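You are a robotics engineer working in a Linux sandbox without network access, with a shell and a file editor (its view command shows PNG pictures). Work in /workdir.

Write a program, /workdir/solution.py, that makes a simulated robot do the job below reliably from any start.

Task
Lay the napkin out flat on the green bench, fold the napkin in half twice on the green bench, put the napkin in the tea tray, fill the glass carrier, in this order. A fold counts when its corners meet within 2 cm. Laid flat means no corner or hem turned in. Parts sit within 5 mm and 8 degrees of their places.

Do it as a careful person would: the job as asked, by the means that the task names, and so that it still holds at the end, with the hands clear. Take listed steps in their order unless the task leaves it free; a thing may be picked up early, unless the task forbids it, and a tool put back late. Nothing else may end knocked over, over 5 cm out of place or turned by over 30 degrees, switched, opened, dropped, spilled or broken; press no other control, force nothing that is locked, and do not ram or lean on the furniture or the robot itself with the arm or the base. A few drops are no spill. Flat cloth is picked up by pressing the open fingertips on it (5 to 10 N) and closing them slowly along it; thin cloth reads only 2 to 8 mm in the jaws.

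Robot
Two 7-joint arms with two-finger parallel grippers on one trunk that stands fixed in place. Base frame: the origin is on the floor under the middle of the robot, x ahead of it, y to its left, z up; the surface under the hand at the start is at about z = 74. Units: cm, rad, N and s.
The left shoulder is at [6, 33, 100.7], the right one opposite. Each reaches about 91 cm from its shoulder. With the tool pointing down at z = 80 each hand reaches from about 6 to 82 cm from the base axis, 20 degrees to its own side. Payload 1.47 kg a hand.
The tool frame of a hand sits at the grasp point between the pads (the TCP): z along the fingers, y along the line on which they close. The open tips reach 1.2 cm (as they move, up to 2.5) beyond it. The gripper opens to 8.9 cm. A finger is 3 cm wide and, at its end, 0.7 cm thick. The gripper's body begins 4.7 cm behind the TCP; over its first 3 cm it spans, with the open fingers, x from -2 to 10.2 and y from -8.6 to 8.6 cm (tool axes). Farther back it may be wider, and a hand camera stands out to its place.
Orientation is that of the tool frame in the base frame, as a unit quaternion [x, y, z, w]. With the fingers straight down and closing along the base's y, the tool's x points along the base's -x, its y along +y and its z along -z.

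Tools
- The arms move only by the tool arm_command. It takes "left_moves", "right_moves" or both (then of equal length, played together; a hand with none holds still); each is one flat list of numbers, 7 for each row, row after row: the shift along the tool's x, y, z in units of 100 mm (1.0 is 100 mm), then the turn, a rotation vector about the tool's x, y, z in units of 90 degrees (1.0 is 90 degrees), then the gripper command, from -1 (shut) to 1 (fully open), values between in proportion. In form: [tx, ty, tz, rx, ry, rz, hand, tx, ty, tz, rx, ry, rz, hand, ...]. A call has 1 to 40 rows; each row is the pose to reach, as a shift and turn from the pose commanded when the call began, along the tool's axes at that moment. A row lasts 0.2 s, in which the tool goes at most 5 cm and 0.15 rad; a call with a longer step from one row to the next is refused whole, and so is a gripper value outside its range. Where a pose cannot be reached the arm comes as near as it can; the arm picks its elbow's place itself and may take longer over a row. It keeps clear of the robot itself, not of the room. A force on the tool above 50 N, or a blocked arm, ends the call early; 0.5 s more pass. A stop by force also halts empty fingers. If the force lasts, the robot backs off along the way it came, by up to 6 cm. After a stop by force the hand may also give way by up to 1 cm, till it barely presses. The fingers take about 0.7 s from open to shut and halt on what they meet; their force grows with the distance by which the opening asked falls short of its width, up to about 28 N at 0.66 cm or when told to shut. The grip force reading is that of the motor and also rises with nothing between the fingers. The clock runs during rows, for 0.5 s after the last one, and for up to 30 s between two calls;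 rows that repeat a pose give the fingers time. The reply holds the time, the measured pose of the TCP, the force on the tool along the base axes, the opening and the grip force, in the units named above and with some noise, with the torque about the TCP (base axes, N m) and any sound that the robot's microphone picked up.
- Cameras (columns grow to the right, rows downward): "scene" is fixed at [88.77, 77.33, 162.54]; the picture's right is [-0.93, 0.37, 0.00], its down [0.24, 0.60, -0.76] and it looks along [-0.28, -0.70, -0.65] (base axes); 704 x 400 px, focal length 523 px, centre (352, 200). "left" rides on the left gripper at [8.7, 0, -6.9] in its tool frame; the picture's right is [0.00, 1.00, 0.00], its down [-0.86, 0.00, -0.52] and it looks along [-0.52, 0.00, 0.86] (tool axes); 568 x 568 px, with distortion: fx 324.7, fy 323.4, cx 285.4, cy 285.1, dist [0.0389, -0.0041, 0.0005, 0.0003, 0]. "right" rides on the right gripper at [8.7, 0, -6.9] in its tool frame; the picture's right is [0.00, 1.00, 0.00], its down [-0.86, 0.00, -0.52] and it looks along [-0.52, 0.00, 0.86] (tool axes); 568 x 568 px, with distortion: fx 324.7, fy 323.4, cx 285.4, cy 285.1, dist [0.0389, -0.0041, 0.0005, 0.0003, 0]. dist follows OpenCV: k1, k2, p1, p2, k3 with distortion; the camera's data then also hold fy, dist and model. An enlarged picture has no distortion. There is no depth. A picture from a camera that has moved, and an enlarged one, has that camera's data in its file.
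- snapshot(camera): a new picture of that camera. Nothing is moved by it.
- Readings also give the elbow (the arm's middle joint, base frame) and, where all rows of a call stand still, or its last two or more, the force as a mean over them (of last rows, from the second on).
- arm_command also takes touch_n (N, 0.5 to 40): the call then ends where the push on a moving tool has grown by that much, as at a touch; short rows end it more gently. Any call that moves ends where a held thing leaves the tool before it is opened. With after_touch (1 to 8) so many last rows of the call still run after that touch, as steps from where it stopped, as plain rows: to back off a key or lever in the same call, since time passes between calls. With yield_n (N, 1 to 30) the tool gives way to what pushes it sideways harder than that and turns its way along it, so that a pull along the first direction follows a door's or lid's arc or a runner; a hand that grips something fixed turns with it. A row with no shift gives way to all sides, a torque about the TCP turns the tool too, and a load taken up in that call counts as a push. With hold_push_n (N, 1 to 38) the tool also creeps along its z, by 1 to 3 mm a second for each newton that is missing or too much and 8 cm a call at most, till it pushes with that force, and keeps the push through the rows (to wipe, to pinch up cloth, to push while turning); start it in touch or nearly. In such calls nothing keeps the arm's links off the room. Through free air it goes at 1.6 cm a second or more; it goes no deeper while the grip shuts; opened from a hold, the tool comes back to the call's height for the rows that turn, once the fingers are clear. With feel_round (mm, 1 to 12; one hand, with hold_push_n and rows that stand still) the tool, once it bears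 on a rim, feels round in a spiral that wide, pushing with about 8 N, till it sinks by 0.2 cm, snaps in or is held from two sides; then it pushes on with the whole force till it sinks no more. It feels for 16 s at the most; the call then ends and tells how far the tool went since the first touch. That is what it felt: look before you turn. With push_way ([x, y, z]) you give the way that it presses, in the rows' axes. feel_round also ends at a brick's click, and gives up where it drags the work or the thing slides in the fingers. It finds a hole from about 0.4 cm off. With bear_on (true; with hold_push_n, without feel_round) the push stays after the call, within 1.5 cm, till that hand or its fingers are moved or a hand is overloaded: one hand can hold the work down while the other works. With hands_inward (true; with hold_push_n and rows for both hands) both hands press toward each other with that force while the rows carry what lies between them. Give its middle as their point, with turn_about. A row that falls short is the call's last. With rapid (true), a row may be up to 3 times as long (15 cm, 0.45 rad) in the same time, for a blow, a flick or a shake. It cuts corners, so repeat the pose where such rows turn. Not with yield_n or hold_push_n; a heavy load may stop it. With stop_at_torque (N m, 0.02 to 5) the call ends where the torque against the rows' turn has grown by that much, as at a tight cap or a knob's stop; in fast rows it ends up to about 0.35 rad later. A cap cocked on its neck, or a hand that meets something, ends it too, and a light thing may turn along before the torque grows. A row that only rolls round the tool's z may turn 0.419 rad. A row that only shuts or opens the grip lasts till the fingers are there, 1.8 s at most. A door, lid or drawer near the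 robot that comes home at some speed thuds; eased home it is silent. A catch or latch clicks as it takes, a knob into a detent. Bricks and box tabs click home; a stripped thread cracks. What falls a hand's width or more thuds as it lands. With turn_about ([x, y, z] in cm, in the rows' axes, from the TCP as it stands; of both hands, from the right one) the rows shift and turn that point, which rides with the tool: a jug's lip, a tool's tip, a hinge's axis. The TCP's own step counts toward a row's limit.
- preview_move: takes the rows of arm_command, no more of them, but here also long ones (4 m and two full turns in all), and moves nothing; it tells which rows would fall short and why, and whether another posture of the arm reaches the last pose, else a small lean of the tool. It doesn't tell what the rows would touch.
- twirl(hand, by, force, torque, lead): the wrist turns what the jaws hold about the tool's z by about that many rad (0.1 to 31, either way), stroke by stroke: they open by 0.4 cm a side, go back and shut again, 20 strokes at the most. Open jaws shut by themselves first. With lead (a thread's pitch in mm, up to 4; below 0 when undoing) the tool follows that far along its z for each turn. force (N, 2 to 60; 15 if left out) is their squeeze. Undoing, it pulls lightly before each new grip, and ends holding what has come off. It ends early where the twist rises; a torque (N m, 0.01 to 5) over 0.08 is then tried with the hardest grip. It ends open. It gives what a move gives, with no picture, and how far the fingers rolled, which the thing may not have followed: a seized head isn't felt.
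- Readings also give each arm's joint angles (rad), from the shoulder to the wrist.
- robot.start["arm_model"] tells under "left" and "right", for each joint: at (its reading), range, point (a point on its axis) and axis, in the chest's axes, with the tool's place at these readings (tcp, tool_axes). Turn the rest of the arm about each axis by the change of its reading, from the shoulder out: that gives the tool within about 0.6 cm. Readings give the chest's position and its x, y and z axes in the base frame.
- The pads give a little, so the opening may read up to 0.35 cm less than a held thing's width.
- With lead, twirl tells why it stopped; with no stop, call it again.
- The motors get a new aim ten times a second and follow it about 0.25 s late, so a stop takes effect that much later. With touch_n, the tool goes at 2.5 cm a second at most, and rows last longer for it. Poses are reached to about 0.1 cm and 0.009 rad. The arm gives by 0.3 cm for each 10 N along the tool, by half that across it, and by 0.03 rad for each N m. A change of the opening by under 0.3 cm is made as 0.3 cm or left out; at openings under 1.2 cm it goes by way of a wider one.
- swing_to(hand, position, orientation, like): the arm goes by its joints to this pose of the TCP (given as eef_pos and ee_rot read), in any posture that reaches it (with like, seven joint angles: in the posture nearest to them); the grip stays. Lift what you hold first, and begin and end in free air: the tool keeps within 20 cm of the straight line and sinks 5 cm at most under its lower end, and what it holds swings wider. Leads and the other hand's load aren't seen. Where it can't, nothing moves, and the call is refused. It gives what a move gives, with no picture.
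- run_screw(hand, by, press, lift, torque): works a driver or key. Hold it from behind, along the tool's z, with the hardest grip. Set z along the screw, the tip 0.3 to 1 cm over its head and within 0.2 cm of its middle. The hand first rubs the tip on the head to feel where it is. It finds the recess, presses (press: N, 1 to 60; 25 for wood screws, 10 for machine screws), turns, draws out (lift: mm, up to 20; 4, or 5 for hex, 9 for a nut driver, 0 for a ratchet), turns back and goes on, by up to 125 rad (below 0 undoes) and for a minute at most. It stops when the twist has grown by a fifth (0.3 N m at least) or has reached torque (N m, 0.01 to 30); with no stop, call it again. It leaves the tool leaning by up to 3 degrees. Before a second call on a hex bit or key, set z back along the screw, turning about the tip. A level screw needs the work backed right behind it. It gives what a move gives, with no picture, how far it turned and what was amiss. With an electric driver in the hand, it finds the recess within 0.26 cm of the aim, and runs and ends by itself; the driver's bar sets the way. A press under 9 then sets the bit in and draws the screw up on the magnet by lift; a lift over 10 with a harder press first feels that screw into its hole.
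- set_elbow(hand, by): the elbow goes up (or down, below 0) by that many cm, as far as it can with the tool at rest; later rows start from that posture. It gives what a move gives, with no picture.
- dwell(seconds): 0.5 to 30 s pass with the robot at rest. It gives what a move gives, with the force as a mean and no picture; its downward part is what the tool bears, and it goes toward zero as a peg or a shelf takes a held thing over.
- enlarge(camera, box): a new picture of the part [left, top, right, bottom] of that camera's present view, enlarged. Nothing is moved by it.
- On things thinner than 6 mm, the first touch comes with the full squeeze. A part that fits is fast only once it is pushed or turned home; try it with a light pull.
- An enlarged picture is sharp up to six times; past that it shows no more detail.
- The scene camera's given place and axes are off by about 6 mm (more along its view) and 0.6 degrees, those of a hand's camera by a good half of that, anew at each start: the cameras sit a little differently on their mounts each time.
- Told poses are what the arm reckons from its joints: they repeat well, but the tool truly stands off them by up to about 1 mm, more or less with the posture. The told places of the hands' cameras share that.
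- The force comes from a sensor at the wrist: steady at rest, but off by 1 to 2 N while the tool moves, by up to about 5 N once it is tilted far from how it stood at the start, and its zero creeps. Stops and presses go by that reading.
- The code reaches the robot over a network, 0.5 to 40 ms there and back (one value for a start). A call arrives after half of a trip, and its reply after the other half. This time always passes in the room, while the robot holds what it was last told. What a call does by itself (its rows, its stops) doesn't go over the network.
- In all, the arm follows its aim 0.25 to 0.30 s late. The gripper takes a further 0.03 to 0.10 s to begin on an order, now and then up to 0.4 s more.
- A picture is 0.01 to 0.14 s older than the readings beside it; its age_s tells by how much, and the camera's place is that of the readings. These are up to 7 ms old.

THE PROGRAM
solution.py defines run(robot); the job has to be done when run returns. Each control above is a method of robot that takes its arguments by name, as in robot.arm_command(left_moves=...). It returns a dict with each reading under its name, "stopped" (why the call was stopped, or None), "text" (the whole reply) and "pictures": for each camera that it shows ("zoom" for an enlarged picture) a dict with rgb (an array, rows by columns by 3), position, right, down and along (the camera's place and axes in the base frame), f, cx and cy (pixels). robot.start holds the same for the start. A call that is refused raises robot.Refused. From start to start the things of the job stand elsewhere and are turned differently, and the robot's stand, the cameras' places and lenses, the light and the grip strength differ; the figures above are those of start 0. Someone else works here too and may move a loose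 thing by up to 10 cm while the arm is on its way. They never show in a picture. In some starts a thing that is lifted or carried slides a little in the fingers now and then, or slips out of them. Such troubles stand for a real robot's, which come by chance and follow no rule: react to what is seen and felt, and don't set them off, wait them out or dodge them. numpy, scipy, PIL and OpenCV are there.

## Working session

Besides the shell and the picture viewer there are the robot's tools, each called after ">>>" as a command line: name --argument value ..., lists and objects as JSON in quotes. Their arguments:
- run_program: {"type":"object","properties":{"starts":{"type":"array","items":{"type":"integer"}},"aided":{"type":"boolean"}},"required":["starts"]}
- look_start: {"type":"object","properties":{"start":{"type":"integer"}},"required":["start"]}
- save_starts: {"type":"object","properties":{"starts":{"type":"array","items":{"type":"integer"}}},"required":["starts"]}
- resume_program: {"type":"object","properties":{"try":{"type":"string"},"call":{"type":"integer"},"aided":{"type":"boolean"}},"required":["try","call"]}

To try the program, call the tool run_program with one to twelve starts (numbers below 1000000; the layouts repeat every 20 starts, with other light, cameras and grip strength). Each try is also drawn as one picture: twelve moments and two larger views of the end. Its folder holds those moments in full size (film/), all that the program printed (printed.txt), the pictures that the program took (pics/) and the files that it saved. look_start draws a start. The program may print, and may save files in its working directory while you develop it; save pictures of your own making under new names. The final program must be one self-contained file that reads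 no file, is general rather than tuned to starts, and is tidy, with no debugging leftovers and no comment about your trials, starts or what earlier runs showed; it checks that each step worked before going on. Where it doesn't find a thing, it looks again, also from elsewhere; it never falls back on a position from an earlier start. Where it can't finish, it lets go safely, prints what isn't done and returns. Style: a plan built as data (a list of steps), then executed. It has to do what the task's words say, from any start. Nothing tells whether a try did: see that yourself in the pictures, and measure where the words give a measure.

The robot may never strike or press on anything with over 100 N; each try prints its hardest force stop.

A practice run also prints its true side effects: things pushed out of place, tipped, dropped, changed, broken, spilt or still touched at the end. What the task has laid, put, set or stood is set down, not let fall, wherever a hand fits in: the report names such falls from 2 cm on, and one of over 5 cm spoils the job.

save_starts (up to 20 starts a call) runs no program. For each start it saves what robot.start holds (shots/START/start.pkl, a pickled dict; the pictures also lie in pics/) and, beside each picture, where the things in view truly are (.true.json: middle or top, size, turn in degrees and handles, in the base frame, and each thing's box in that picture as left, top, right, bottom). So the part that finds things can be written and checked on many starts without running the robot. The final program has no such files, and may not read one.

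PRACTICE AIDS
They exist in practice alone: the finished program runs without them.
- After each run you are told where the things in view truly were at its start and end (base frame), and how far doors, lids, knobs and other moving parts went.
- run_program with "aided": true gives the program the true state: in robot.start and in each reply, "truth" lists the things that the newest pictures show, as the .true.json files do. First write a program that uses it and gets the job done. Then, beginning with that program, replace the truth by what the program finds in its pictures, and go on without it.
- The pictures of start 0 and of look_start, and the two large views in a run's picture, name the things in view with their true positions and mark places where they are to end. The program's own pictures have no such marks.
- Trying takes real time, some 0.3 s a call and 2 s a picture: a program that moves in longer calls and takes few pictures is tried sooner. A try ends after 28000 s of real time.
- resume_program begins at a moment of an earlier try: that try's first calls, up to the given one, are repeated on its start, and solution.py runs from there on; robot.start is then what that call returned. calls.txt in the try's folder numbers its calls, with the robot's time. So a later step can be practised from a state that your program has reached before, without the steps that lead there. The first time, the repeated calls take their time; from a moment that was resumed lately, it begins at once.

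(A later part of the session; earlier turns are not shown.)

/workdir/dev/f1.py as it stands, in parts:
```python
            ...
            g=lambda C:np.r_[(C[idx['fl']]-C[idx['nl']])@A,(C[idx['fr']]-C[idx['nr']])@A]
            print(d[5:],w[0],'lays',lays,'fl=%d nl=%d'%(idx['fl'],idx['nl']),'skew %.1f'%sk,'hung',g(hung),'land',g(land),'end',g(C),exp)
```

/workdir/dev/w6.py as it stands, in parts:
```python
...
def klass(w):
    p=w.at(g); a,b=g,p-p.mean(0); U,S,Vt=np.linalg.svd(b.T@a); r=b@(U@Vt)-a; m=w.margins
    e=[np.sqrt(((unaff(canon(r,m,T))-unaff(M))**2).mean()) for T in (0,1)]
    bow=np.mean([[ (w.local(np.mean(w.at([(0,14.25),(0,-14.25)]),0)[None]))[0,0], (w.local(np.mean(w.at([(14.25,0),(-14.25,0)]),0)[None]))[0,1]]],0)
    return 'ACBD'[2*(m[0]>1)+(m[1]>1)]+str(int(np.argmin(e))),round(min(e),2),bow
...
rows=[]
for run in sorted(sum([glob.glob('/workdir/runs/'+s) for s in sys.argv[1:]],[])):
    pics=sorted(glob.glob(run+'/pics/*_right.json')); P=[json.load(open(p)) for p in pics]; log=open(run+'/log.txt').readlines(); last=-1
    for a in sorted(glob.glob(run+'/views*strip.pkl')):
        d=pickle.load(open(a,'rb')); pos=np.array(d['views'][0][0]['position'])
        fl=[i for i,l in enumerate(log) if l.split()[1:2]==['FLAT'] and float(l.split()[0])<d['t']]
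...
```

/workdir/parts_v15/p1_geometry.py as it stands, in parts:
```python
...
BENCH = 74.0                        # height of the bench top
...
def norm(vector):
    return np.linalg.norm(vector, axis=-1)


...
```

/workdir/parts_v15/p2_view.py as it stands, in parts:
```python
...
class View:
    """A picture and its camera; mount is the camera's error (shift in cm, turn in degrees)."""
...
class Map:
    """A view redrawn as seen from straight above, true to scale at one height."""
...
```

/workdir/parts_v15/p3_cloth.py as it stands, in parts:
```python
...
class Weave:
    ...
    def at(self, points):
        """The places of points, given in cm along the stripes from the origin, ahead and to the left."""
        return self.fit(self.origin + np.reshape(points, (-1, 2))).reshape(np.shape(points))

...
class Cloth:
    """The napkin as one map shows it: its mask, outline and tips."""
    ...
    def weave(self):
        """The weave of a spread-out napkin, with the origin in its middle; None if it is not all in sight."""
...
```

```bash
cd /workdir; cat parts/p6_bench.py; cat parts/p7_pinch.py; cat dev/dbg.py; cat dev/lv.py
```

```text
# ---------------------------------------------------------------- what stands where
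class Bench:
    """Finds the things on the bench and remembers where they were last seen."""

    def __init__(self, arms):
        self.arms = arms
        self.napkin = self.tray = self.carrier = None
        self.glasses = []           # those that stand on the bench
        self.filled = set()         # the rings of the carrier that hold one
        self.front = 0.0            # x of the bench's front edge
        self.strays = []            # where the last view seemed to show a thing out of place
        self.known = False          # whether all this is up to date

    def posts(self, without=None):
        """Everything that a hand must keep clear of, as upright cylinders."""
        posts = [(*glass, GLASS_RADIUS, GLASS_RIM) for glass in self.glasses if glass is not without]
        posts += [(*ring, FLOOR_RADIUS, RING_HEIGHT + WIRE) for ring in ring_places(self.carrier)]
        posts += [(*ring_places(self.carrier)[ring], GLASS_RADIUS, GLASS_RIM + SEAT) for ring in self.filled]
        posts.append((*self.carrier[:2], 1.5, HANDLE_TOP - 0.3))
        corners = square(self.tray[:2], self.tray[2], TRAY_HALF - 0.4)
        for a, b in zip(corners, np.roll(corners, 1, 0)):
            posts += [(*point, 0.55, TRAY_RIM) for point in np.linspace(a, b, 26)[1:-1]]
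        return np.array(posts)

    def surface(self, xy):
        """The height of what lies under a place."""
        return TRAY_FLOOR if square_distance(xy, self.tray[:2], self.tray[2], TRAY_HALF) < 0 else BENCH

    def view_pose(self, hand, centre, height, yaw):
        """The pose, if any, that has the camera this high over a place and the fingers beside it."""
        for tilt in (16, 22, 10, 4):
            pose = Pose(0, 0, 0, yaw, *(-tilt * unit(yaw)))
            eye = at_height(centre + 0.01 * height * (tilt - 16) * unit(yaw), BENCH + height)
            pose = Pose(*(eye - pose.axes @ CAMERA), yaw, *pose.lean)
            if within_reach(hand, pose):
                return pose
        return None

    def view(self, hand, centre, height, yaws):
        """Look down on a place, from the first of the yaws that the arm reaches, else from nearby."""
        arms, other = self.arms, HANDS[hand == "left"]
        if not arms.holds(other) and norm(arms.pose(other).xy - centre) < 28:
            arms.park(other)
        for back, yaw in itertools.product(sorted(range(27, -13, -3), key=abs), yaws):
            pose = self.view_pose(hand, centre - back * unit(bearing(hand, centre)), height, yaw)
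            if pose is None or arms.holds(other) and gap_between({hand: pose, other: arms.pose(other)}) < 6:
                continue
            if arms.travel({hand: pose.but(grip=0.0) if arms.holds(hand) else pose}):
                return arms.look(hand)
        raise Failure("no view of the bench could be reached")

    def handy_yaws(self, hand, yaws=(90, 180, 270)):
        return sorted(yaws, key=lambda yaw: abs(yaw - self.arms.pose(hand).yaw))

    def survey(self):
        """Find everything from several sides, and from that the errors of the hands' cameras."""
        scene = View(self.arms.robot.start["pictures"]["scene"])
        middle = np.array([50.0, -15.0])
        cloth = Cloth(Map(scene, middle, 45, BENCH + 2, cell=0.25))
        heap = cloth.centre if cloth.found else middle
        tray, carrier = find_tray(scene, middle, 70), find_carrier(scene, middle, 45)
        tray = heap - (0, 30) if tray is None else tray[:2]
        carrier = heap + (0, 30) if carrier is None else carrier[:2]
        trace("scene", heap, tray, carrier)  # DBG
        self.napkin = heap if self.napkin is None else self.napkin
        self.arms.aside["right"] = tray[1] - 4
        beside = np.array([(self.front_in(scene, heap) + carrier[0]) / 2, carrier[1]])
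        tour = [("left", beside, 36, 45), ("left", carrier, 24, 150), ("left", beside, 36, 260)]
        turns = self.handy_yaws("right", (70, 270))
        tour += [("right", tray, 42, turns[0]), ("right", (tray + heap) / 2, 30, 180),
                 ("right", heap + (0, 6), 45, turns[1])]
        search = [("left", np.array([x, y]), 45, 180) for x, y in ((33, 15), (33, 0), (58, 20), (58, 0))]
        search += [("right", np.array([x, y]), 45, 180) for x, y in ((45, -55), (58, -35), (45, -15))]
        views = []
        for count, (hand, centre, height, yaw) in enumerate(tour + search, 1):
            views.append((hand, self.view(hand, centre, height, [yaw, 180])))
            if count >= len(tour) and self.take_stock(views):
                self.known = True
                return
        if self.tray is None:
            raise Failure("the tray or the carrier was not found")
        self.known = True

    def take_stock(self, views):
        """Calibrate the cameras on these views and note what they show. True if nothing is missing."""
        trays, carriers = ([find(view, view.place[:2], 35) for _, view in views] for find in (find_tray, find_carrier))
        trays, carriers = borne_out(trays), borne_out(carriers)
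        if trays is None or carriers is None:
            return False
        self.arms.mounts = calibrate([(hand, view, landmarks(view, tray, carrier))
                                      for (hand, view), tray, carrier in zip(views, trays, carriers)])
        views = [View(view.picture, self.arms.mounts[hand]) for hand, view in views]
        trays, carriers = ([pose for view, rough in zip(views, roughs) if rough is not None
                            and (pose := find(view, rough[:2], 25)) is not None]
                           for find, roughs in ((find_tray, trays), (find_carrier, carriers)))
        if not trays or not carriers:
            return False
        self.tray = trays[0]
        self.note_carrier(carriers[0])
        seen = np.reshape([glass for view in views for glass in find_glasses(view, view.place[:2], 35)
                           if norm(glass - ring_places(self.carrier)).min() > 4.5], (-1, 2))
        self.glasses = []
        for glass in seen:
            same = seen[norm(seen - glass) < 1]
            if len(same) > 1 and all(norm(glass - known) > 4 for known in self.glasses):
                self.glasses.append(same.mean(0))
        self.front = min(self.front_in(view, view.place[:2]) for view in views)
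        trace("stock", self.arms.mounts, "rms %.3f" % calibrate.rms, self.tray, self.carrier, self.glasses, self.front)  # DBG
        return len(self.glasses) + len(self.filled) >= 4

    def front_in(self, view, near):
        """The least x at which a view shows the green bench."""
        chart = Map(view, near, 40, cell=0.5)
        green = ndimage.binary_opening(bare_bench(chart), iterations=2)
        return chart.grid[largest_patch(green, green)][:, 0].min(initial=near[0])

    def note_carrier(self, pose):
        """Note the carrier's pose, with its rings numbered as before. Returns whether it has stayed put."""
        old = pose if self.carrier is None else self.carrier
        self.carrier = np.array([*pose[:2], old[2] + wrap(pose[2] - old[2], 90)])
        return norm(ring_places(self.carrier) - ring_places(old)).max() < 2

    def shows_stray(self, view):
        """Follow the tray in a view. Returns whether it seems to show a glass or the carrier in a new place."""
        near = view.place[:2]
        tray, carrier = find_tray(view, near), find_carrier(view, near, 35)
        if tray is not None and norm(tray[:2] - self.tray[:2]) > 0.6:
            trace("   tray now", tray, self.tray)  # DBG
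            self.tray = tray
        known, before = np.vstack([*self.glasses, ring_places(self.carrier)]), self.strays
        # Seen aslant, the foot of a glass can pass for its mouth.
        self.strays = [glass for glass in find_glasses(view, near, 35)
                       if 1.5 + 0.2 * norm(glass - near) < norm(glass - known).min() < 12]
        if carrier is not None and 1.5 < norm(carrier[:2] - self.carrier[:2]) < 15:
            self.strays.append(carrier[:2])
        if self.strays: trace("   strays", self.strays, near)  # DBG
        if any(norm(place - other) < 1.5 for place in self.strays for other in before):
            raise Moved("a glass or the carrier has been moved")
        return bool(self.strays)

    def see_napkin(self, hand="right", whole=True, height=45.0, z=BENCH + 0.2):
        """The napkin as seen from above, whole if it can be."""
        best = None
        for attempt, shift in enumerate([(0, 0), (0, 0), (8, 0), (-8, 0), (0, -20), (0, 20)]):
            order = np.roll(self.handy_yaws(hand), -attempt)
            view = self.view(hand, self.napkin + shift, height + 3 * min(attempt, 2), order)
            if self.shows_stray(view) and attempt == 0:
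                continue
            cloth = Cloth(Map(view, view.place[:2], 40, z, cell=0.2))
            if cloth.found:
                self.napkin = (cloth.outline.min(0) + cloth.outline.max(0)) / 2
                cloth = Cloth(Map(view, self.napkin, 28, z), self.front + 1.5)
                trace_cloth(cloth)  # DBG
                if cloth.found and (cloth.whole or not whole):
                    return cloth
                if cloth.found and best is not None:
                    return max(best, cloth, key=lambda seen: seen.area)
                best = cloth if cloth.found else None
        raise Failure("the napkin was not found")

    def see_both_ways(self, height, z, aside=(0, 0)):
        """The napkin from above with the hand turned two opposite ways, so that the camera's errors cancel."""
        views = [self.view("right", self.napkin + aside, height, [yaw]) for yaw in self.handy_yaws("right", (90, 270))]
        try:
            for view in views:
                self.shows_stray(view)
        except Moved:
            self.survey()
        cloths = [Cloth(Map(view, self.napkin, 26, z), self.front + 1.5) for view in views]
        if not all(cloth.found for cloth in cloths):
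            raise Failure("the napkin is no longer where it lay")
        for cloth in cloths: trace_cloth(cloth, "both")  # DBG
        return cloths

    def free_spot(self):
        """The centre and turn at which the flat napkin has most room and is well in reach."""
        posts = self.posts()
        nearest = max(32.0, self.front + 3.0) + NAPKIN / 2
        margins = posts[:, 2] + 0.8 * (posts[:, 3] > TRAY_RIM)

        def merit(spot):
            room = (square_distance(posts[:, :2], spot[:2], spot[2], NAPKIN / 2) - margins).min()
            return min(room, 2 + 0.2 * (room - 2)) - 0.1 * (spot[0] - nearest) - 0.04 * abs(spot[2])

        spots = itertools.product(nearest + np.arange(0, 4, 1.5),
                                  np.arange(self.tray[1] + 24, self.tray[1] + 48, 0.25), range(-10, 11, 2))
        spot = max(map(np.array, spots), key=merit)
        return spot[:2], spot[2]


# ---------------------------------------------------------------- pinching cloth
PINCH = 3.2                         # opening of the jaws for a pinch at a corner: a wider pleat turns the hem in
SPREAD = 0.6                        # the jaws open this much wider to draw the pleat flat again
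ALONG, INSIDE = 2.2, 1.6            # the middle of that pinch: along one hem, and in from it
LEANS = sorted(range(-42, 43, 7), key=abs)


@dataclass(eq=False)
class Hold:
    """How a hand takes the napkin: its pose with the open fingertips on the cloth."""
    pose: Pose
    cost: float = 0.0
    tip: Tip = None
    way: float = None       # heading of the finger that moves; None if both close on the middle
    trail: float = 0.0      # how far the fingers lean back along the cloth as they lay it down

    @property
    def pleat(self):
        return self.pose.grip / 2

    def outward(self, pose):
        """The way in which the moving finger opens when the hand is at a pose."""
        return np.zeros(2) if self.way is None else unit(self.way + pose.yaw - self.pose.yaw)

    def with_jaws(self, pose, grip):
        """A pose with the jaws opened or shut."""
        return pose.but(xy=pose.xy + self.outward(pose) * (grip - pose.grip) / 2, grip=grip)

    def raking(self, pose, grip):
        """A pose with the jaws opened or shut and the fingertips as high as before."""
        return self.with_jaws(pose, grip).raised(tip_length(grip) - tip_length(pose.grip))

    def carried_to(self, pose):
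        """The hold after the shut hand has carried it to a pose."""
        turn, pose = pose.yaw - self.pose.yaw, self.with_jaws(pose, self.pose.grip)
        tip = replace(self.tip, xy=pose.tip[:2] + turned(self.tip.xy - self.pose.tip[:2], turn),
                      hems=tuple(hem + turn for hem in self.tip.hems))
        return Hold(pose, 0.0, tip, self.way + turn)


class Fingers:
    """Pinches pleats in the napkin, and lets them go again."""

    def __init__(self, arms, bench):
        self.arms, self.bench = arms, bench

    def pressing(self, hand, xy, yaw, grip, leans=LEANS, play=2.0):
        """The most upright hold, if any, with both fingertips on the bench or in the tray and room for the hand."""
        posts, holds, tray = self.bench.posts(), [], self.bench.tray
        fingers = xy + np.linspace(-0.5, 0.5, 5)[:, None] * (grip + 1.4) * unit(yaw + 90)
        outside = square_distance(fingers, tray[:2], tray[2], TRAY_HALF)
        if outside.min() < 0 and outside.max() > -1:
            return None
        yaw = bearing(hand, xy) + (yaw - bearing(hand, xy)) % 360
        for lean in leans:
            pose = Pose(0, 0, 0, yaw, *(lean * unit(yaw)), grip).over(0, self.bench.surface(xy)).tip_at(xy)
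            ends = [pose.but(xy=pose.xy + side * play * unit(yaw + 90)) for side in (1, -1)]
            if len(holds) < 3 and all(within_reach(hand, end) for end in ends + [pose.over(6)]):
                room = min(clearance(pose, posts), distance_from(posts, arm_points(hand, pose)) - 4.5)
                holds.append(Hold(pose, abs(lean) / 20 + 2 * max(0.0, 1.0 - room) if room > 0.25 else np.inf))
        best = min(holds, key=lambda hold: hold.cost, default=None)
        return best if best and np.isfinite(best.cost) else None

    def options(self, hand, tip):
        """The ways for a hand to pinch a tip, with the jaws closing along one of its hems."""
        holds, wider = [], 0.0 if tip.is_corner or tip.missing is not None else 1.3
        for side, turn in itertools.product((0, 1), (90, 270)):
            hem = tip.hems[side]
            xy = tip.xy + (ALONG + 0.8 * wider) * unit(hem) + INSIDE * unit(hem + 90 - 180 * side)
            hold = self.pressing(hand, xy, hem + 180 + turn, PINCH + wider)
            if hold:
                cost = hold.cost + abs(hold.pose.yaw - 150) / 400 + 2 * tip.cramped[side]
                holds.append(Hold(hold.pose, cost, tip, hem + 180))
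        return holds

    def aim(self, hand, hold):
        """The hold corrected by a close look, or None if the cloth is no longer there."""
        if hold.tip.shared is not None:     # the outline may be that of a lower layer
            return hold
        cloth = Cloth(Map(self.arms.look(hand), hold.tip.xy, 12, BENCH + 0.2, cell=0.06))
        trace_cloth(cloth, "aim", [hold.tip.xy, hold.pose.tip[:2]])  # DBG
        if not cloth.found:
            return None
        tips = [tip for tip in cloth.tips() if tip.is_corner
                and norm(tip.xy - hold.tip.xy) < (2.5 if tip.match > 0.9 else 1.2)]
        places = np.array([tip.xy for tip in tips]) if tips else cloth.outline
        shift = places[norm(places - hold.tip.xy).argmin()] - hold.tip.xy
        trace("   aim", hand, shift, [round(t.match, 2) for t in tips])  # DBG
        if norm(shift) > 2.5:
            return None
        if not tips:        # an edge that stands off the bench shows aside
            shift = shift * (0.0 if hold.tip.is_corner else 0.5)
        aimed = replace(hold, tip=replace(hold.tip, xy=hold.tip.xy + shift),
                        pose=hold.pose.but(xy=hold.pose.xy + shift))
        return aimed if clearance(aimed.pose, self.bench.posts()) > 0.15 else hold

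    def approach(self, holds):
        """Bring the hands over their holds."""
        return self.arms.travel({hand: hold.pose.over(5.5) for hand, hold in holds.items()})

    def touch_down(self, poses, thickness=0.05):
        """Set the fingertips on the cloth. Returns the poses that the hands then have, or None."""
        if self.arms.move({hand: pose.raised(1.4) for hand, pose in poses.items()},
                          {**{hand: pose.raised(thickness) for hand, pose in poses.items()}, "step": 0.5}):
            return None
        return {hand: self.arms.pose(hand) for hand in poses}

    def pinch(self, holds):
        """Press the fingertips on the cloth, close them and lift a little. Returns the holds that took."""
        arms, down = self.arms, self.touch_down({hand: hold.pose for hand, hold in holds.items()})
        if down:
            shut = {hand: holds[hand].with_jaws(pose, 0.0) for hand, pose in down.items()}
            arms.move({**down, "rows": 3}, {**shut, "rows": 4}, hold_push_n=7)
        arms.move({hand: arms.pose(hand).raised(2.5) for hand in holds}, step=1.5)
        trace("   lifted", [arms.width(h) for h in holds])  # DBG
        return self.still_held(holds, 0.1)

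    def gather(self, holds):
        """Pinch several layers at once. The jaws shut off the bench, or they would squeeze the lowest one out."""
        arms, down = self.arms, self.touch_down({hand: hold.pose for hand, hold in holds.items()}, 0.25)
        if down:
            arms.move(*({hand: holds[hand].raking(pose, between(pose.grip, 1.8, share)) for hand, pose in down.items()}
                        for share in (0, 0, 0, 0.15, 0.3, 0.45, 0.6, 0.8, 1, 1)), hold_push_n=9)
            trace_gaps("   gathered %s" % [(arms.width(h), arms.force(h)[2]) for h in holds])  # DBG
            arms.move({hand: arms.pose(hand).raised(0.5 + 0.03 * arms.force(hand)[2]) for hand in holds})
            arms.move({hand: arms.pose(hand).but(grip=0.0).over(0.4, self.bench.surface(hold.pose.tip[:2]))
                       for hand, hold in holds.items()})
            trace_gaps("   shut %s" % [arms.width(h) for h in holds])  # DBG
        return self.still_held(holds)

    def still_held(self, holds, least=0.07):
        """The holds that are firm. The other hands open, lest a thread of the cloth goes along with them."""
        arms = self.arms
        weak = {hand: arms.pose(hand).but(grip=2.0) for hand in holds
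                if arms.grip[hand] == 0 and arms.width(hand) <= least}
        if weak:
            arms.move({**weak, "rows": 2})
        return {hand: hold for hand, hold in holds.items() if arms.holds(hand)}

    def iron(self, holds, pull=0.0):
        """Press the pleats on the bench and open the fingers on them, which draws them flat; then pull."""
        arms = self.arms
        arms.move({hand: arms.pose(hand).over(0.1, self.bench.surface(arms.pose(hand).tip[:2])) for hand in holds},
                  step=0.8)
        down = {hand: arms.pose(hand) for hand in holds}
        spread = {hand: hold.with_jaws(down[hand], hold.pose.grip + SPREAD).but(z=down[hand].z - 0.25)
                  for hand, hold in holds.items()}
        pulled = {hand: pose.but(xy=pose.xy + pull * holds[hand].outward(pose)) for hand, pose in spread.items()}
        arms.move({**down, "rows": 2}, {**spread, "rows": 4}, {**pulled, "step": 0.9}, hold_push_n=4)
        trace("   ironed", [(arms.pose(h).z, arms.force(h)) for h in holds])  # DBG
        arms.move({hand: arms.pose(hand).over(5) for hand in holds}, step=2.0)

    def smooth(self, holds):
        """Open the jaws with the fingertips bearing lightly on the cloth, which draws wide pleats flat."""
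        arms, shut = self.arms, {hand: self.arms.pose(hand) for hand in holds}

        def opened(share, height):
            return {hand: holds[hand].with_jaws(pose, share * holds[hand].pose.grip)
                    .over(height - 0.15, self.bench.surface(pose.tip[:2])) for hand, pose in shut.items()}

        arms.move(*({**opened(share, height), "rows": 2, "step": 1.5}
                    for share, height in ((0, 0.4), (0.25, 0.1), (0.5, 0), (0.75, 0), (1, 0), (1, 0))))
        trace("   ironed", [(arms.force(h), arms.pose(h).z) for h in holds])  # DBG
        arms.move({hand: arms.pose(hand).raised(5) for hand in holds}, step=2.0)

    def wipe(self, hand, hold):
        """Hold the cloth down with one finger and wipe along it with the other, till the jaws are open."""
        arms, start = self.arms, hold.raking(hold.pose, 1.3)
        if arms.travel({hand: start.over(4)}):
            down = self.touch_down({hand: start})
            if down:
                grips = np.interp(range(13), (2, 11), (start.grip, hold.pose.grip))
                arms.move(*({hand: hold.raking(down[hand], grip)} for grip in grips), hold_push_n=6)
            arms.move({hand: arms.pose(hand).raised(3)}, step=1.5)

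    def stroke(self, strokes, push=4.0):
        """Press shut fingers on the cloth and slide it, each hand from one place to another."""
        poses = {}
        for hand, (start, end) in strokes.items():
            holds = [self.pressing(hand, start, yaw, 0.0) for yaw in range(0, 360, 30)]
            holds = [hold for hold in holds if hold and clearance(hold.pose.tip_at(end), self.bench.posts()) > 0.25]
            if holds:
                poses[hand] = min(holds, key=lambda hold: hold.cost + abs(hold.pose.yaw - 150) / 100).pose
        trace("   stroke", {h: (strokes[h][1] - strokes[h][0], p.numbers[3:6]) for h, p in poses.items()})  # DBG
        arms = self.arms
        if poses and arms.travel({hand: pose.over(4) for hand, pose in poses.items()}):
            down = self.touch_down(poses)
            if down:
                arms.move({**down, "rows": 3}, {**{hand: pose.tip_at(strokes[hand][1]) for hand, pose in down.items()},
                                                "step": 0.8}, hold_push_n=push)
                trace("   stroked", [arms.force(h) for h in poses])  # DBG
            arms.move({hand: arms.pose(hand).raised(3) for hand in poses}, step=1.5)

    def give_up(self):
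        """Lower whatever cloth is still held as far as there is room, and let it go."""
        arms, low = self.arms, {}
        for hand in filter(arms.holds, HANDS):
            pose, posts = arms.pose(hand), self.bench.posts()
            low[hand] = next((pose.over(height) for height in (1, 3, 6, 10, 15)
                              if clearance(pose.over(height).but(grip=3), posts) > 1), pose)
        if low:
            arms.move(low, step=3.0)
        self.still_held(dict.fromkeys(HANDS), least=OPEN)


import time as _time, pickle as _pickle
np.set_printoptions(precision=2,suppress=True,linewidth=220)
_T0=_time.time(); DBG={'n':0,'robot':None,'truth':None,'t':0,'call':0}
def trace(*a):
    import re
    line=' '.join(['%.0f'%DBG['t']]+[str(v) for v in a])
    line=re.sub(r'np.float\d+\(([^)]*)\)',r'\1',line).replace('array(','').replace('])',']').replace("'",'')
    line=re.sub(r'(\d\.\d\d)\d+',r'\1',re.sub(r' +',' ',line)).replace('[ ','[').replace(' ,',',').replace(' ]',']')
    with open('log.txt','a') as f: print(line,file=f)
def truth(name='napkin'):
    return [t for t in DBG['truth'] or [] if t['name']==name]
def own():
    t=truth(); return np.array(t[0]['own_corners']) if t else None
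def trace_move(arms,goal):
    r=arms.reading; DBG['t']=r['time_s']
    odd=[l[:200] for l in r['text'].split('\n') if 'short' in l or 'sound' in l]
    with open('moves.txt','a') as f:
        print(DBG['call'],'%.1f'%r['time_s'],'real %.0f'%(_time.time()-_T0),*[f"{h[0]} {arms.pose(h).numbers[:6].round(1)} w{arms.width(h)} F{r[h+'_wrist_force']} J{np.degrees(r[h+'_joint angles']).round().astype(int)}" for h in goal],r['stopped'] or '',*odd,file=f)
    if odd or r['stopped'] and not ('as was asked' in r['stopped'] and min(g.z for g in goal.values())>100): trace('   !!',(r['stopped'] or '')[:90],*odd,*[g.numbers for g in goal.values()])
def trace_truth(tag):
    t=truth()
    if t: trace(tag,'call',DBG['call'],'truth',t[0]['own_corners'],t[0]['lies_open'],t[0]['top_z'])
def save(im,tag):
    DBG['n']+=1; cv2.putText(im,'%d %s t%.0f c%d'%(DBG['n'],tag,DBG['t'],DBG['call']),(4,im.shape[0]-6),0,0.5,(255,255,255),1,cv2.LINE_AA); cv2.imwrite('d%02d_%s.jpg'%(DBG['n'],tag),im)
def trace_cloth(c,tag='top',extra=()):
    save(draw_cloth(c,truth=own(),extra=extra),tag)
    if tag=='top': trace_truth('   seen area %.0f whole %s'%(c.area,c.found and c.whole))
class Spy:
    def __init__(s,robot): s._r=robot; s.Refused=robot.Refused; s.start=robot.start; DBG['truth']=robot.start.get('truth'); DBG['t']=robot.start.get('time_s',0)
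    def __getattr__(s,k):
        def call(**kw):
            DBG['call']+=1
            o=getattr(s._r,k)(**kw)
            if o.get('truth'):
                names={t['name'] for t in o['truth']}
                for t in o['truth']:
                    old=[u for u in DBG.setdefault('seen',[]) if u['name']==t['name']]
                    if t['name']!='napkin' and 'centre' in t and not any(norm(np.subtract(u['centre'],t['centre']))<0.7 for u in old):
                        if len(old)>=(4 if 'glass' == t['name'][-5:] else 1) and t['centre'][2]<81: trace('   MOVED',t['name'],t['centre'],t.get('tilt'),'call',DBG['call'])
                        DBG['seen'].append(t)
                DBG['truth']=o['truth']+[t for t in DBG['truth'] or [] if t['name'] not in names]
            return o
        return call
def trace_gaps(tag):
    C=own()
    if C is None: return
    D=norm(C[:,None]-C)
    trace(tag,'call',DBG['call'],C.tolist(),truth()[0]['lies_open'],truth()[0]['top_z'],'pairs',np.sort(D[np.triu_indices(4,1)])[[0,1,5]])
def trace_fold(tag,c,way):
    trace_gaps(tag); trace('   frame',*c.frame(way),'area %.3f'%(c.area/NAPKIN**2),'mid',[t['centre'] for t in truth()])
    save(draw_cloth(Cloth(Map(c.chart.view,c.centre,20 if tag=='fold1' else 14,c.chart.z,cell=0.08 if tag=='fold1' else 0.056)),tips=[],truth=own()),tag)
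def dump_views(tag,cloths,way,margins=None):
    DBG['v']=DBG.get('v',0)+1
    _pickle.dump(dict(tag=tag,way=way,margins=margins,exp=dict(EXP),t=DBG['t'],own=own(),truth=truth(),views=[({**c.chart.view.picture,'rgb':cv2.imencode('.png',c.chart.view.picture['rgb'])[1]},c.chart.view.place,c.chart.view.axes,c.centre,c.chart.z) for c in cloths]),open('views%02d_%s.pkl'%(DBG['v'],tag),'wb'))
exec(open('/workdir/dev/load.py').read())
import pickle
def trace(*a): pass
def load_views(f,half=26,cell=0.1,front=0):
    d=pickle.load(open(f,'rb')); out=[]
    for pic,place,axes,centre,z in d['views']:
        pic=dict(pic,rgb=cv2.imdecode(pic['rgb'],1)); v=View(pic); v.place,v.axes=place,axes
        out.append(Cloth(Map(v,centre,half,z,cell),centre[0]-half+2))
    return d,out
```

```bash
cd /workdir; cat > dev/w7.py <<'E'
src=open('/workdir/dev/w6.py').read()
exec(src[:src.index('rows=[]')])
def bow(w):
    out=[]
    for k in (0,1):
        lines=np.array([[np.roll((a,s*14.0),k) for s in (-1,0,1)] for a in (-12,-6,0,6,12)])
        p=w.at(lines)
        out.append((p[:,1]-p[:,::2].mean(1)).mean(0))
    return np.array(out)
rows=[]
for run in sorted(sum([glob.glob('/workdir/runs/'+s) for s in sys.argv[1:]],[])):
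    pics=sorted(glob.glob(run+'/pics/*_right.json')); P=[json.load(open(p)) for p in pics]
    for a in sorted(glob.glob(run+'/views*strip.pkl')):
        d=pickle.load(open(a,'rb')); pos=np.array(d['views'][0][0]['position'])
        k=[i for i,p in enumerate(P) if norm(np.array(p['position'])-pos)<1e-3]
        if not k: continue
        pic0,place,axes,centre,z=d['views'][0]; told=np.array([pic0['right'],pic0['down'],pic0['along']],float)
        mount=np.r_[(place-pic0['position'])@told.T,Rotation.from_matrix(axes@np.linalg.inv(told)).as_rotvec(degrees=True)]
        for j in (k[0]-3,k[0]-2,):
            c=Cloth(Map(View(dict(P[j],rgb=np.array(Image.open(pics[j][:-4]+'png').convert('RGB'))),mount),centre+(8,0),27,BENCH+0.2),centre[0]-12)
            if c.found and c.weave: rows.append((klass(c.weave)[0],run[14:],j,bow(c.weave).ravel().round(2).tolist(),'skew %.1f'%c.weave.skew))
for r in sorted(rows): print(*r)
E
time python3 dev/w7.py '077*' '076*' '074*' | head -150
```

```text
A0 074_start120 50 [-0.76, 0.03, 0.11, -0.45] skew 1.1
A0 074_start120 51 [-0.75, 0.02, 0.08, -0.44] skew 0.9
A1 077_start142 23 [-0.75, -0.11, 0.01, -0.92] skew 0.2
A1 077_start142 24 [-0.78, -0.06, -0.06, -0.91] skew 0.2
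A1 077_start142 25 [-0.75, -0.05, 0.0, -0.91] skew 0.1
A1 077_start143 23 [-0.84, 0.1, -0.02, -0.97] skew -0.5
A1 077_start143 24 [-0.86, 0.09, 0.0, -0.97] skew -0.6
A1 077_start143 25 [-0.86, 0.1, -0.0, -0.97] skew -0.4
A1 077_start152 19 [-0.79, -0.13, 0.16, -0.86] skew -0.4
A1 077_start152 20 [-0.8, -0.15, 0.2, -0.87] skew -0.3
A1 077_start152 21 [-0.8, -0.16, 0.13, -0.88] skew -0.1
B0 074_start105 8 [0.84, -0.01, -0.08, -0.42] skew -1.2
B0 074_start105 9 [0.86, -0.03, -0.09, -0.4] skew -1.2
B0 074_start106 9 [0.93, -0.03, -0.04, -0.46] skew -0.7
B0 074_start106 10 [0.94, -0.03, -0.02, -0.46] skew -0.7
B0 074_start107 15 [0.76, 0.05, -0.04, -0.47] skew -0.5
B0 074_start107 16 [0.74, 0.05, -0.03, -0.44] skew -0.4
B0 074_start108 37 [0.75, 0.1, 0.36, -0.75] skew -1.5
B0 074_start108 38 [0.75, 0.14, 0.37, -0.76] skew -1.6
B0 074_start113 20 [0.46, 0.05, 0.04, -0.62] skew 0.4
B0 074_start113 21 [0.47, 0.02, 0.04, -0.61] skew 0.3
B0 074_start117 9 [0.95, 0.02, -0.1, -0.26] skew -1.7
B0 074_start117 10 [0.95, 0.0, -0.13, -0.27] skew -1.5
B0 076_start129 8 [1.0, -0.04, -0.17, -0.52] skew 0.6
B0 076_start129 9 [1.0, -0.0, -0.2, -0.5] skew 0.5
B0 076_start129 15 [0.75, 0.11, 0.09, -0.71] skew -0.2
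B0 076_start129 16 [0.69, 0.1, 0.09, -0.71] skew 0.3
B0 076_start131 7 [0.95, -0.01, -0.03, -0.57] skew 0.3
B0 076_start131 8 [0.91, -0.0, -0.04, -0.56] skew 0.4
B0 076_start136 14 [0.76, -0.07, -0.06, -0.39] skew -0.1
B0 076_start136 15 [0.73, -0.11, -0.04, -0.38] skew -0.1
B0 076_start137 8 [0.92, -0.0, -0.03, -0.44] skew -0.6
B0 076_start137 9 [0.91, 0.0, -0.03, -0.46] skew -0.5
B0 076_start139 20 [0.64, 0.04, -0.05, -0.44] skew -0.2
B0 076_start139 21 [0.64, 0.06, -0.07, -0.44] skew -0.1
B0 076_start140 20 [0.71, 0.11, -0.0, -0.44] skew -0.3
B0 076_start140 21 [0.7, 0.08, -0.01, -0.43] skew -0.4
B0 077_start141 16 [0.98, -0.09, 0.01, -0.58] skew -0.2
B0 077_start141 17 [0.99, -0.15, 0.03, -0.57] skew -0.1
B0 077_start141 18 [0.98, -0.07, 0.07, -0.57] skew -0.4
B0 077_start142 14 [0.59, 0.13, -0.01, -0.44] skew -0.1
B0 077_start142 15 [0.67, 0.03, -0.3, -0.63] skew 0.2
B0 077_start143 7 [0.9, 0.05, -0.09, -0.38] skew 0.5
B0 077_start143 8 [0.91, 0.04, -0.09, -0.4] skew 0.4
B0 077_start147 16 [0.91, 0.06, 0.02, -0.53] skew -0.1
B0 077_start147 17 [0.92, 0.1, 0.05, -0.52] skew -0.2
B0 077_start147 18 [0.88, 0.06, 0.05, -0.51] skew -0.0
B0 077_start152 10 [0.92, -0.04, -0.05, -0.46] skew 0.4
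B0 077_start152 11 [0.87, -0.01, -0.09, -0.51] skew 0.6
B1 074_start120 29 [0.52, 0.1, -0.13, -0.52] skew -0.6
B1 074_start120 30 [0.54, 0.1, -0.11, -0.5] skew -0.8
B1 074_start120 37 [0.48, 0.12, -0.04, -0.65] skew -1.1
B1 074_start120 38 [0.48, 0.1, -0.03, -0.63] skew -1.1
B1 077_start144 14 [0.65, -0.01, 0.02, -0.85] skew -0.3
B1 077_start144 15 [0.64, 0.01, 0.04, -0.85] skew -0.4
B1 077_start144 16 [0.63, 0.01, 0.05, -0.83] skew -0.2
C0 074_start103 23 [-0.27, -0.27, -0.15, 0.55] skew -0.1
C0 074_start103 24 [-0.26, -0.32, -0.14, 0.57] skew -0.2
C0 074_start103 32 [-0.64, -0.0, 0.04, 0.48] skew -1.0
C0 074_start103 33 [-0.62, -0.05, 0.08, 0.49] skew -0.9
C0 074_start106 20 [-0.88, -0.03, 0.12, 0.58] skew -1.3
C0 074_start106 21 [-0.87, -0.05, 0.11, 0.58] skew -1.2
C0 076_start134 15 [-0.63, 0.01, 0.16, 0.47] skew -0.1
C0 076_start134 16 [-0.64, 0.02, 0.16, 0.48] skew -0.2
C0 077_start145 25 [-0.94, 0.03, 0.02, 0.45] skew 0.1
C0 077_start145 26 [-0.96, 0.04, 0.03, 0.45] skew 0.1
C0 077_start148 24 [-0.55, -0.11, 0.04, 0.42] skew 0.2
C0 077_start148 25 [-0.55, -0.11, 0.05, 0.44] skew 0.0
C0 077_start150 21 [-0.8, -0.02, 0.03, 0.6] skew 0.4
C0 077_start150 22 [-0.79, -0.02, 0.01, 0.61] skew 0.3
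C0 077_start150 23 [-0.8, -0.03, 0.04, 0.6] skew 0.1
D1 076_start122 9 [0.35, -0.14, -0.05, 0.59] skew 0.2
D1 076_start122 10 [0.33, -0.13, -0.05, 0.59] skew 0.2
D1 076_start122 16 [0.43, -0.1, -0.08, 0.66] skew 0.6
D1 076_start122 17 [0.42, -0.11, -0.07, 0.65] skew 0.5
D1 076_start125 8 [0.14, -0.1, 0.04, 0.65] skew -0.4
D1 076_start125 9 [0.15, -0.11, 0.03, 0.65] skew -0.6
D1 076_start128 12 [0.58, 0.09, -0.21, 0.77] skew 0.3
D1 076_start128 13 [0.56, 0.07, -0.14, 0.78] skew 0.1
D1 076_start128 28 [0.95, 0.16, -0.1, 0.64] skew -0.5
D1 076_start128 29 [0.97, 0.09, -0.1, 0.65] skew -0.4
D1 076_start132 13 [0.08, -0.09, -0.01, 0.71] skew -0.4
D1 076_start132 14 [0.07, -0.08, -0.01, 0.73] skew -0.3
D1 076_start139 10 [0.14, -0.11, -0.04, 0.62] skew -0.2
D1 076_start139 11 [0.13, -0.05, -0.03, 0.63] skew -0.3
D1 077_start145 7 [0.02, -0.24, 0.05, 0.72] skew -0.5
D1 077_start145 8 [0.01, -0.25, 0.03, 0.71] skew -0.6
D1 077_start146 22 [0.48, -0.0, -0.14, 0.75] skew 0.1
D1 077_start146 23 [0.48, -0.03, -0.16, 0.75] skew 0.0
D1 077_start148 9 [0.4, -0.11, -0.09, 0.62] skew 0.3
D1 077_start148 10 [0.39, -0.11, -0.07, 0.58] skew 0.3
D1 077_start148 11 [0.4, -0.11, -0.1, 0.6] skew 0.1
D1 077_start151 13 [0.42, -0.18, -0.05, 0.74] skew 0.3
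D1 077_start151 14 [0.41, -0.15, -0.04, 0.72] skew -0.0
real	0m8.792s
user	0m8.400s
sys	0m0.577s
```

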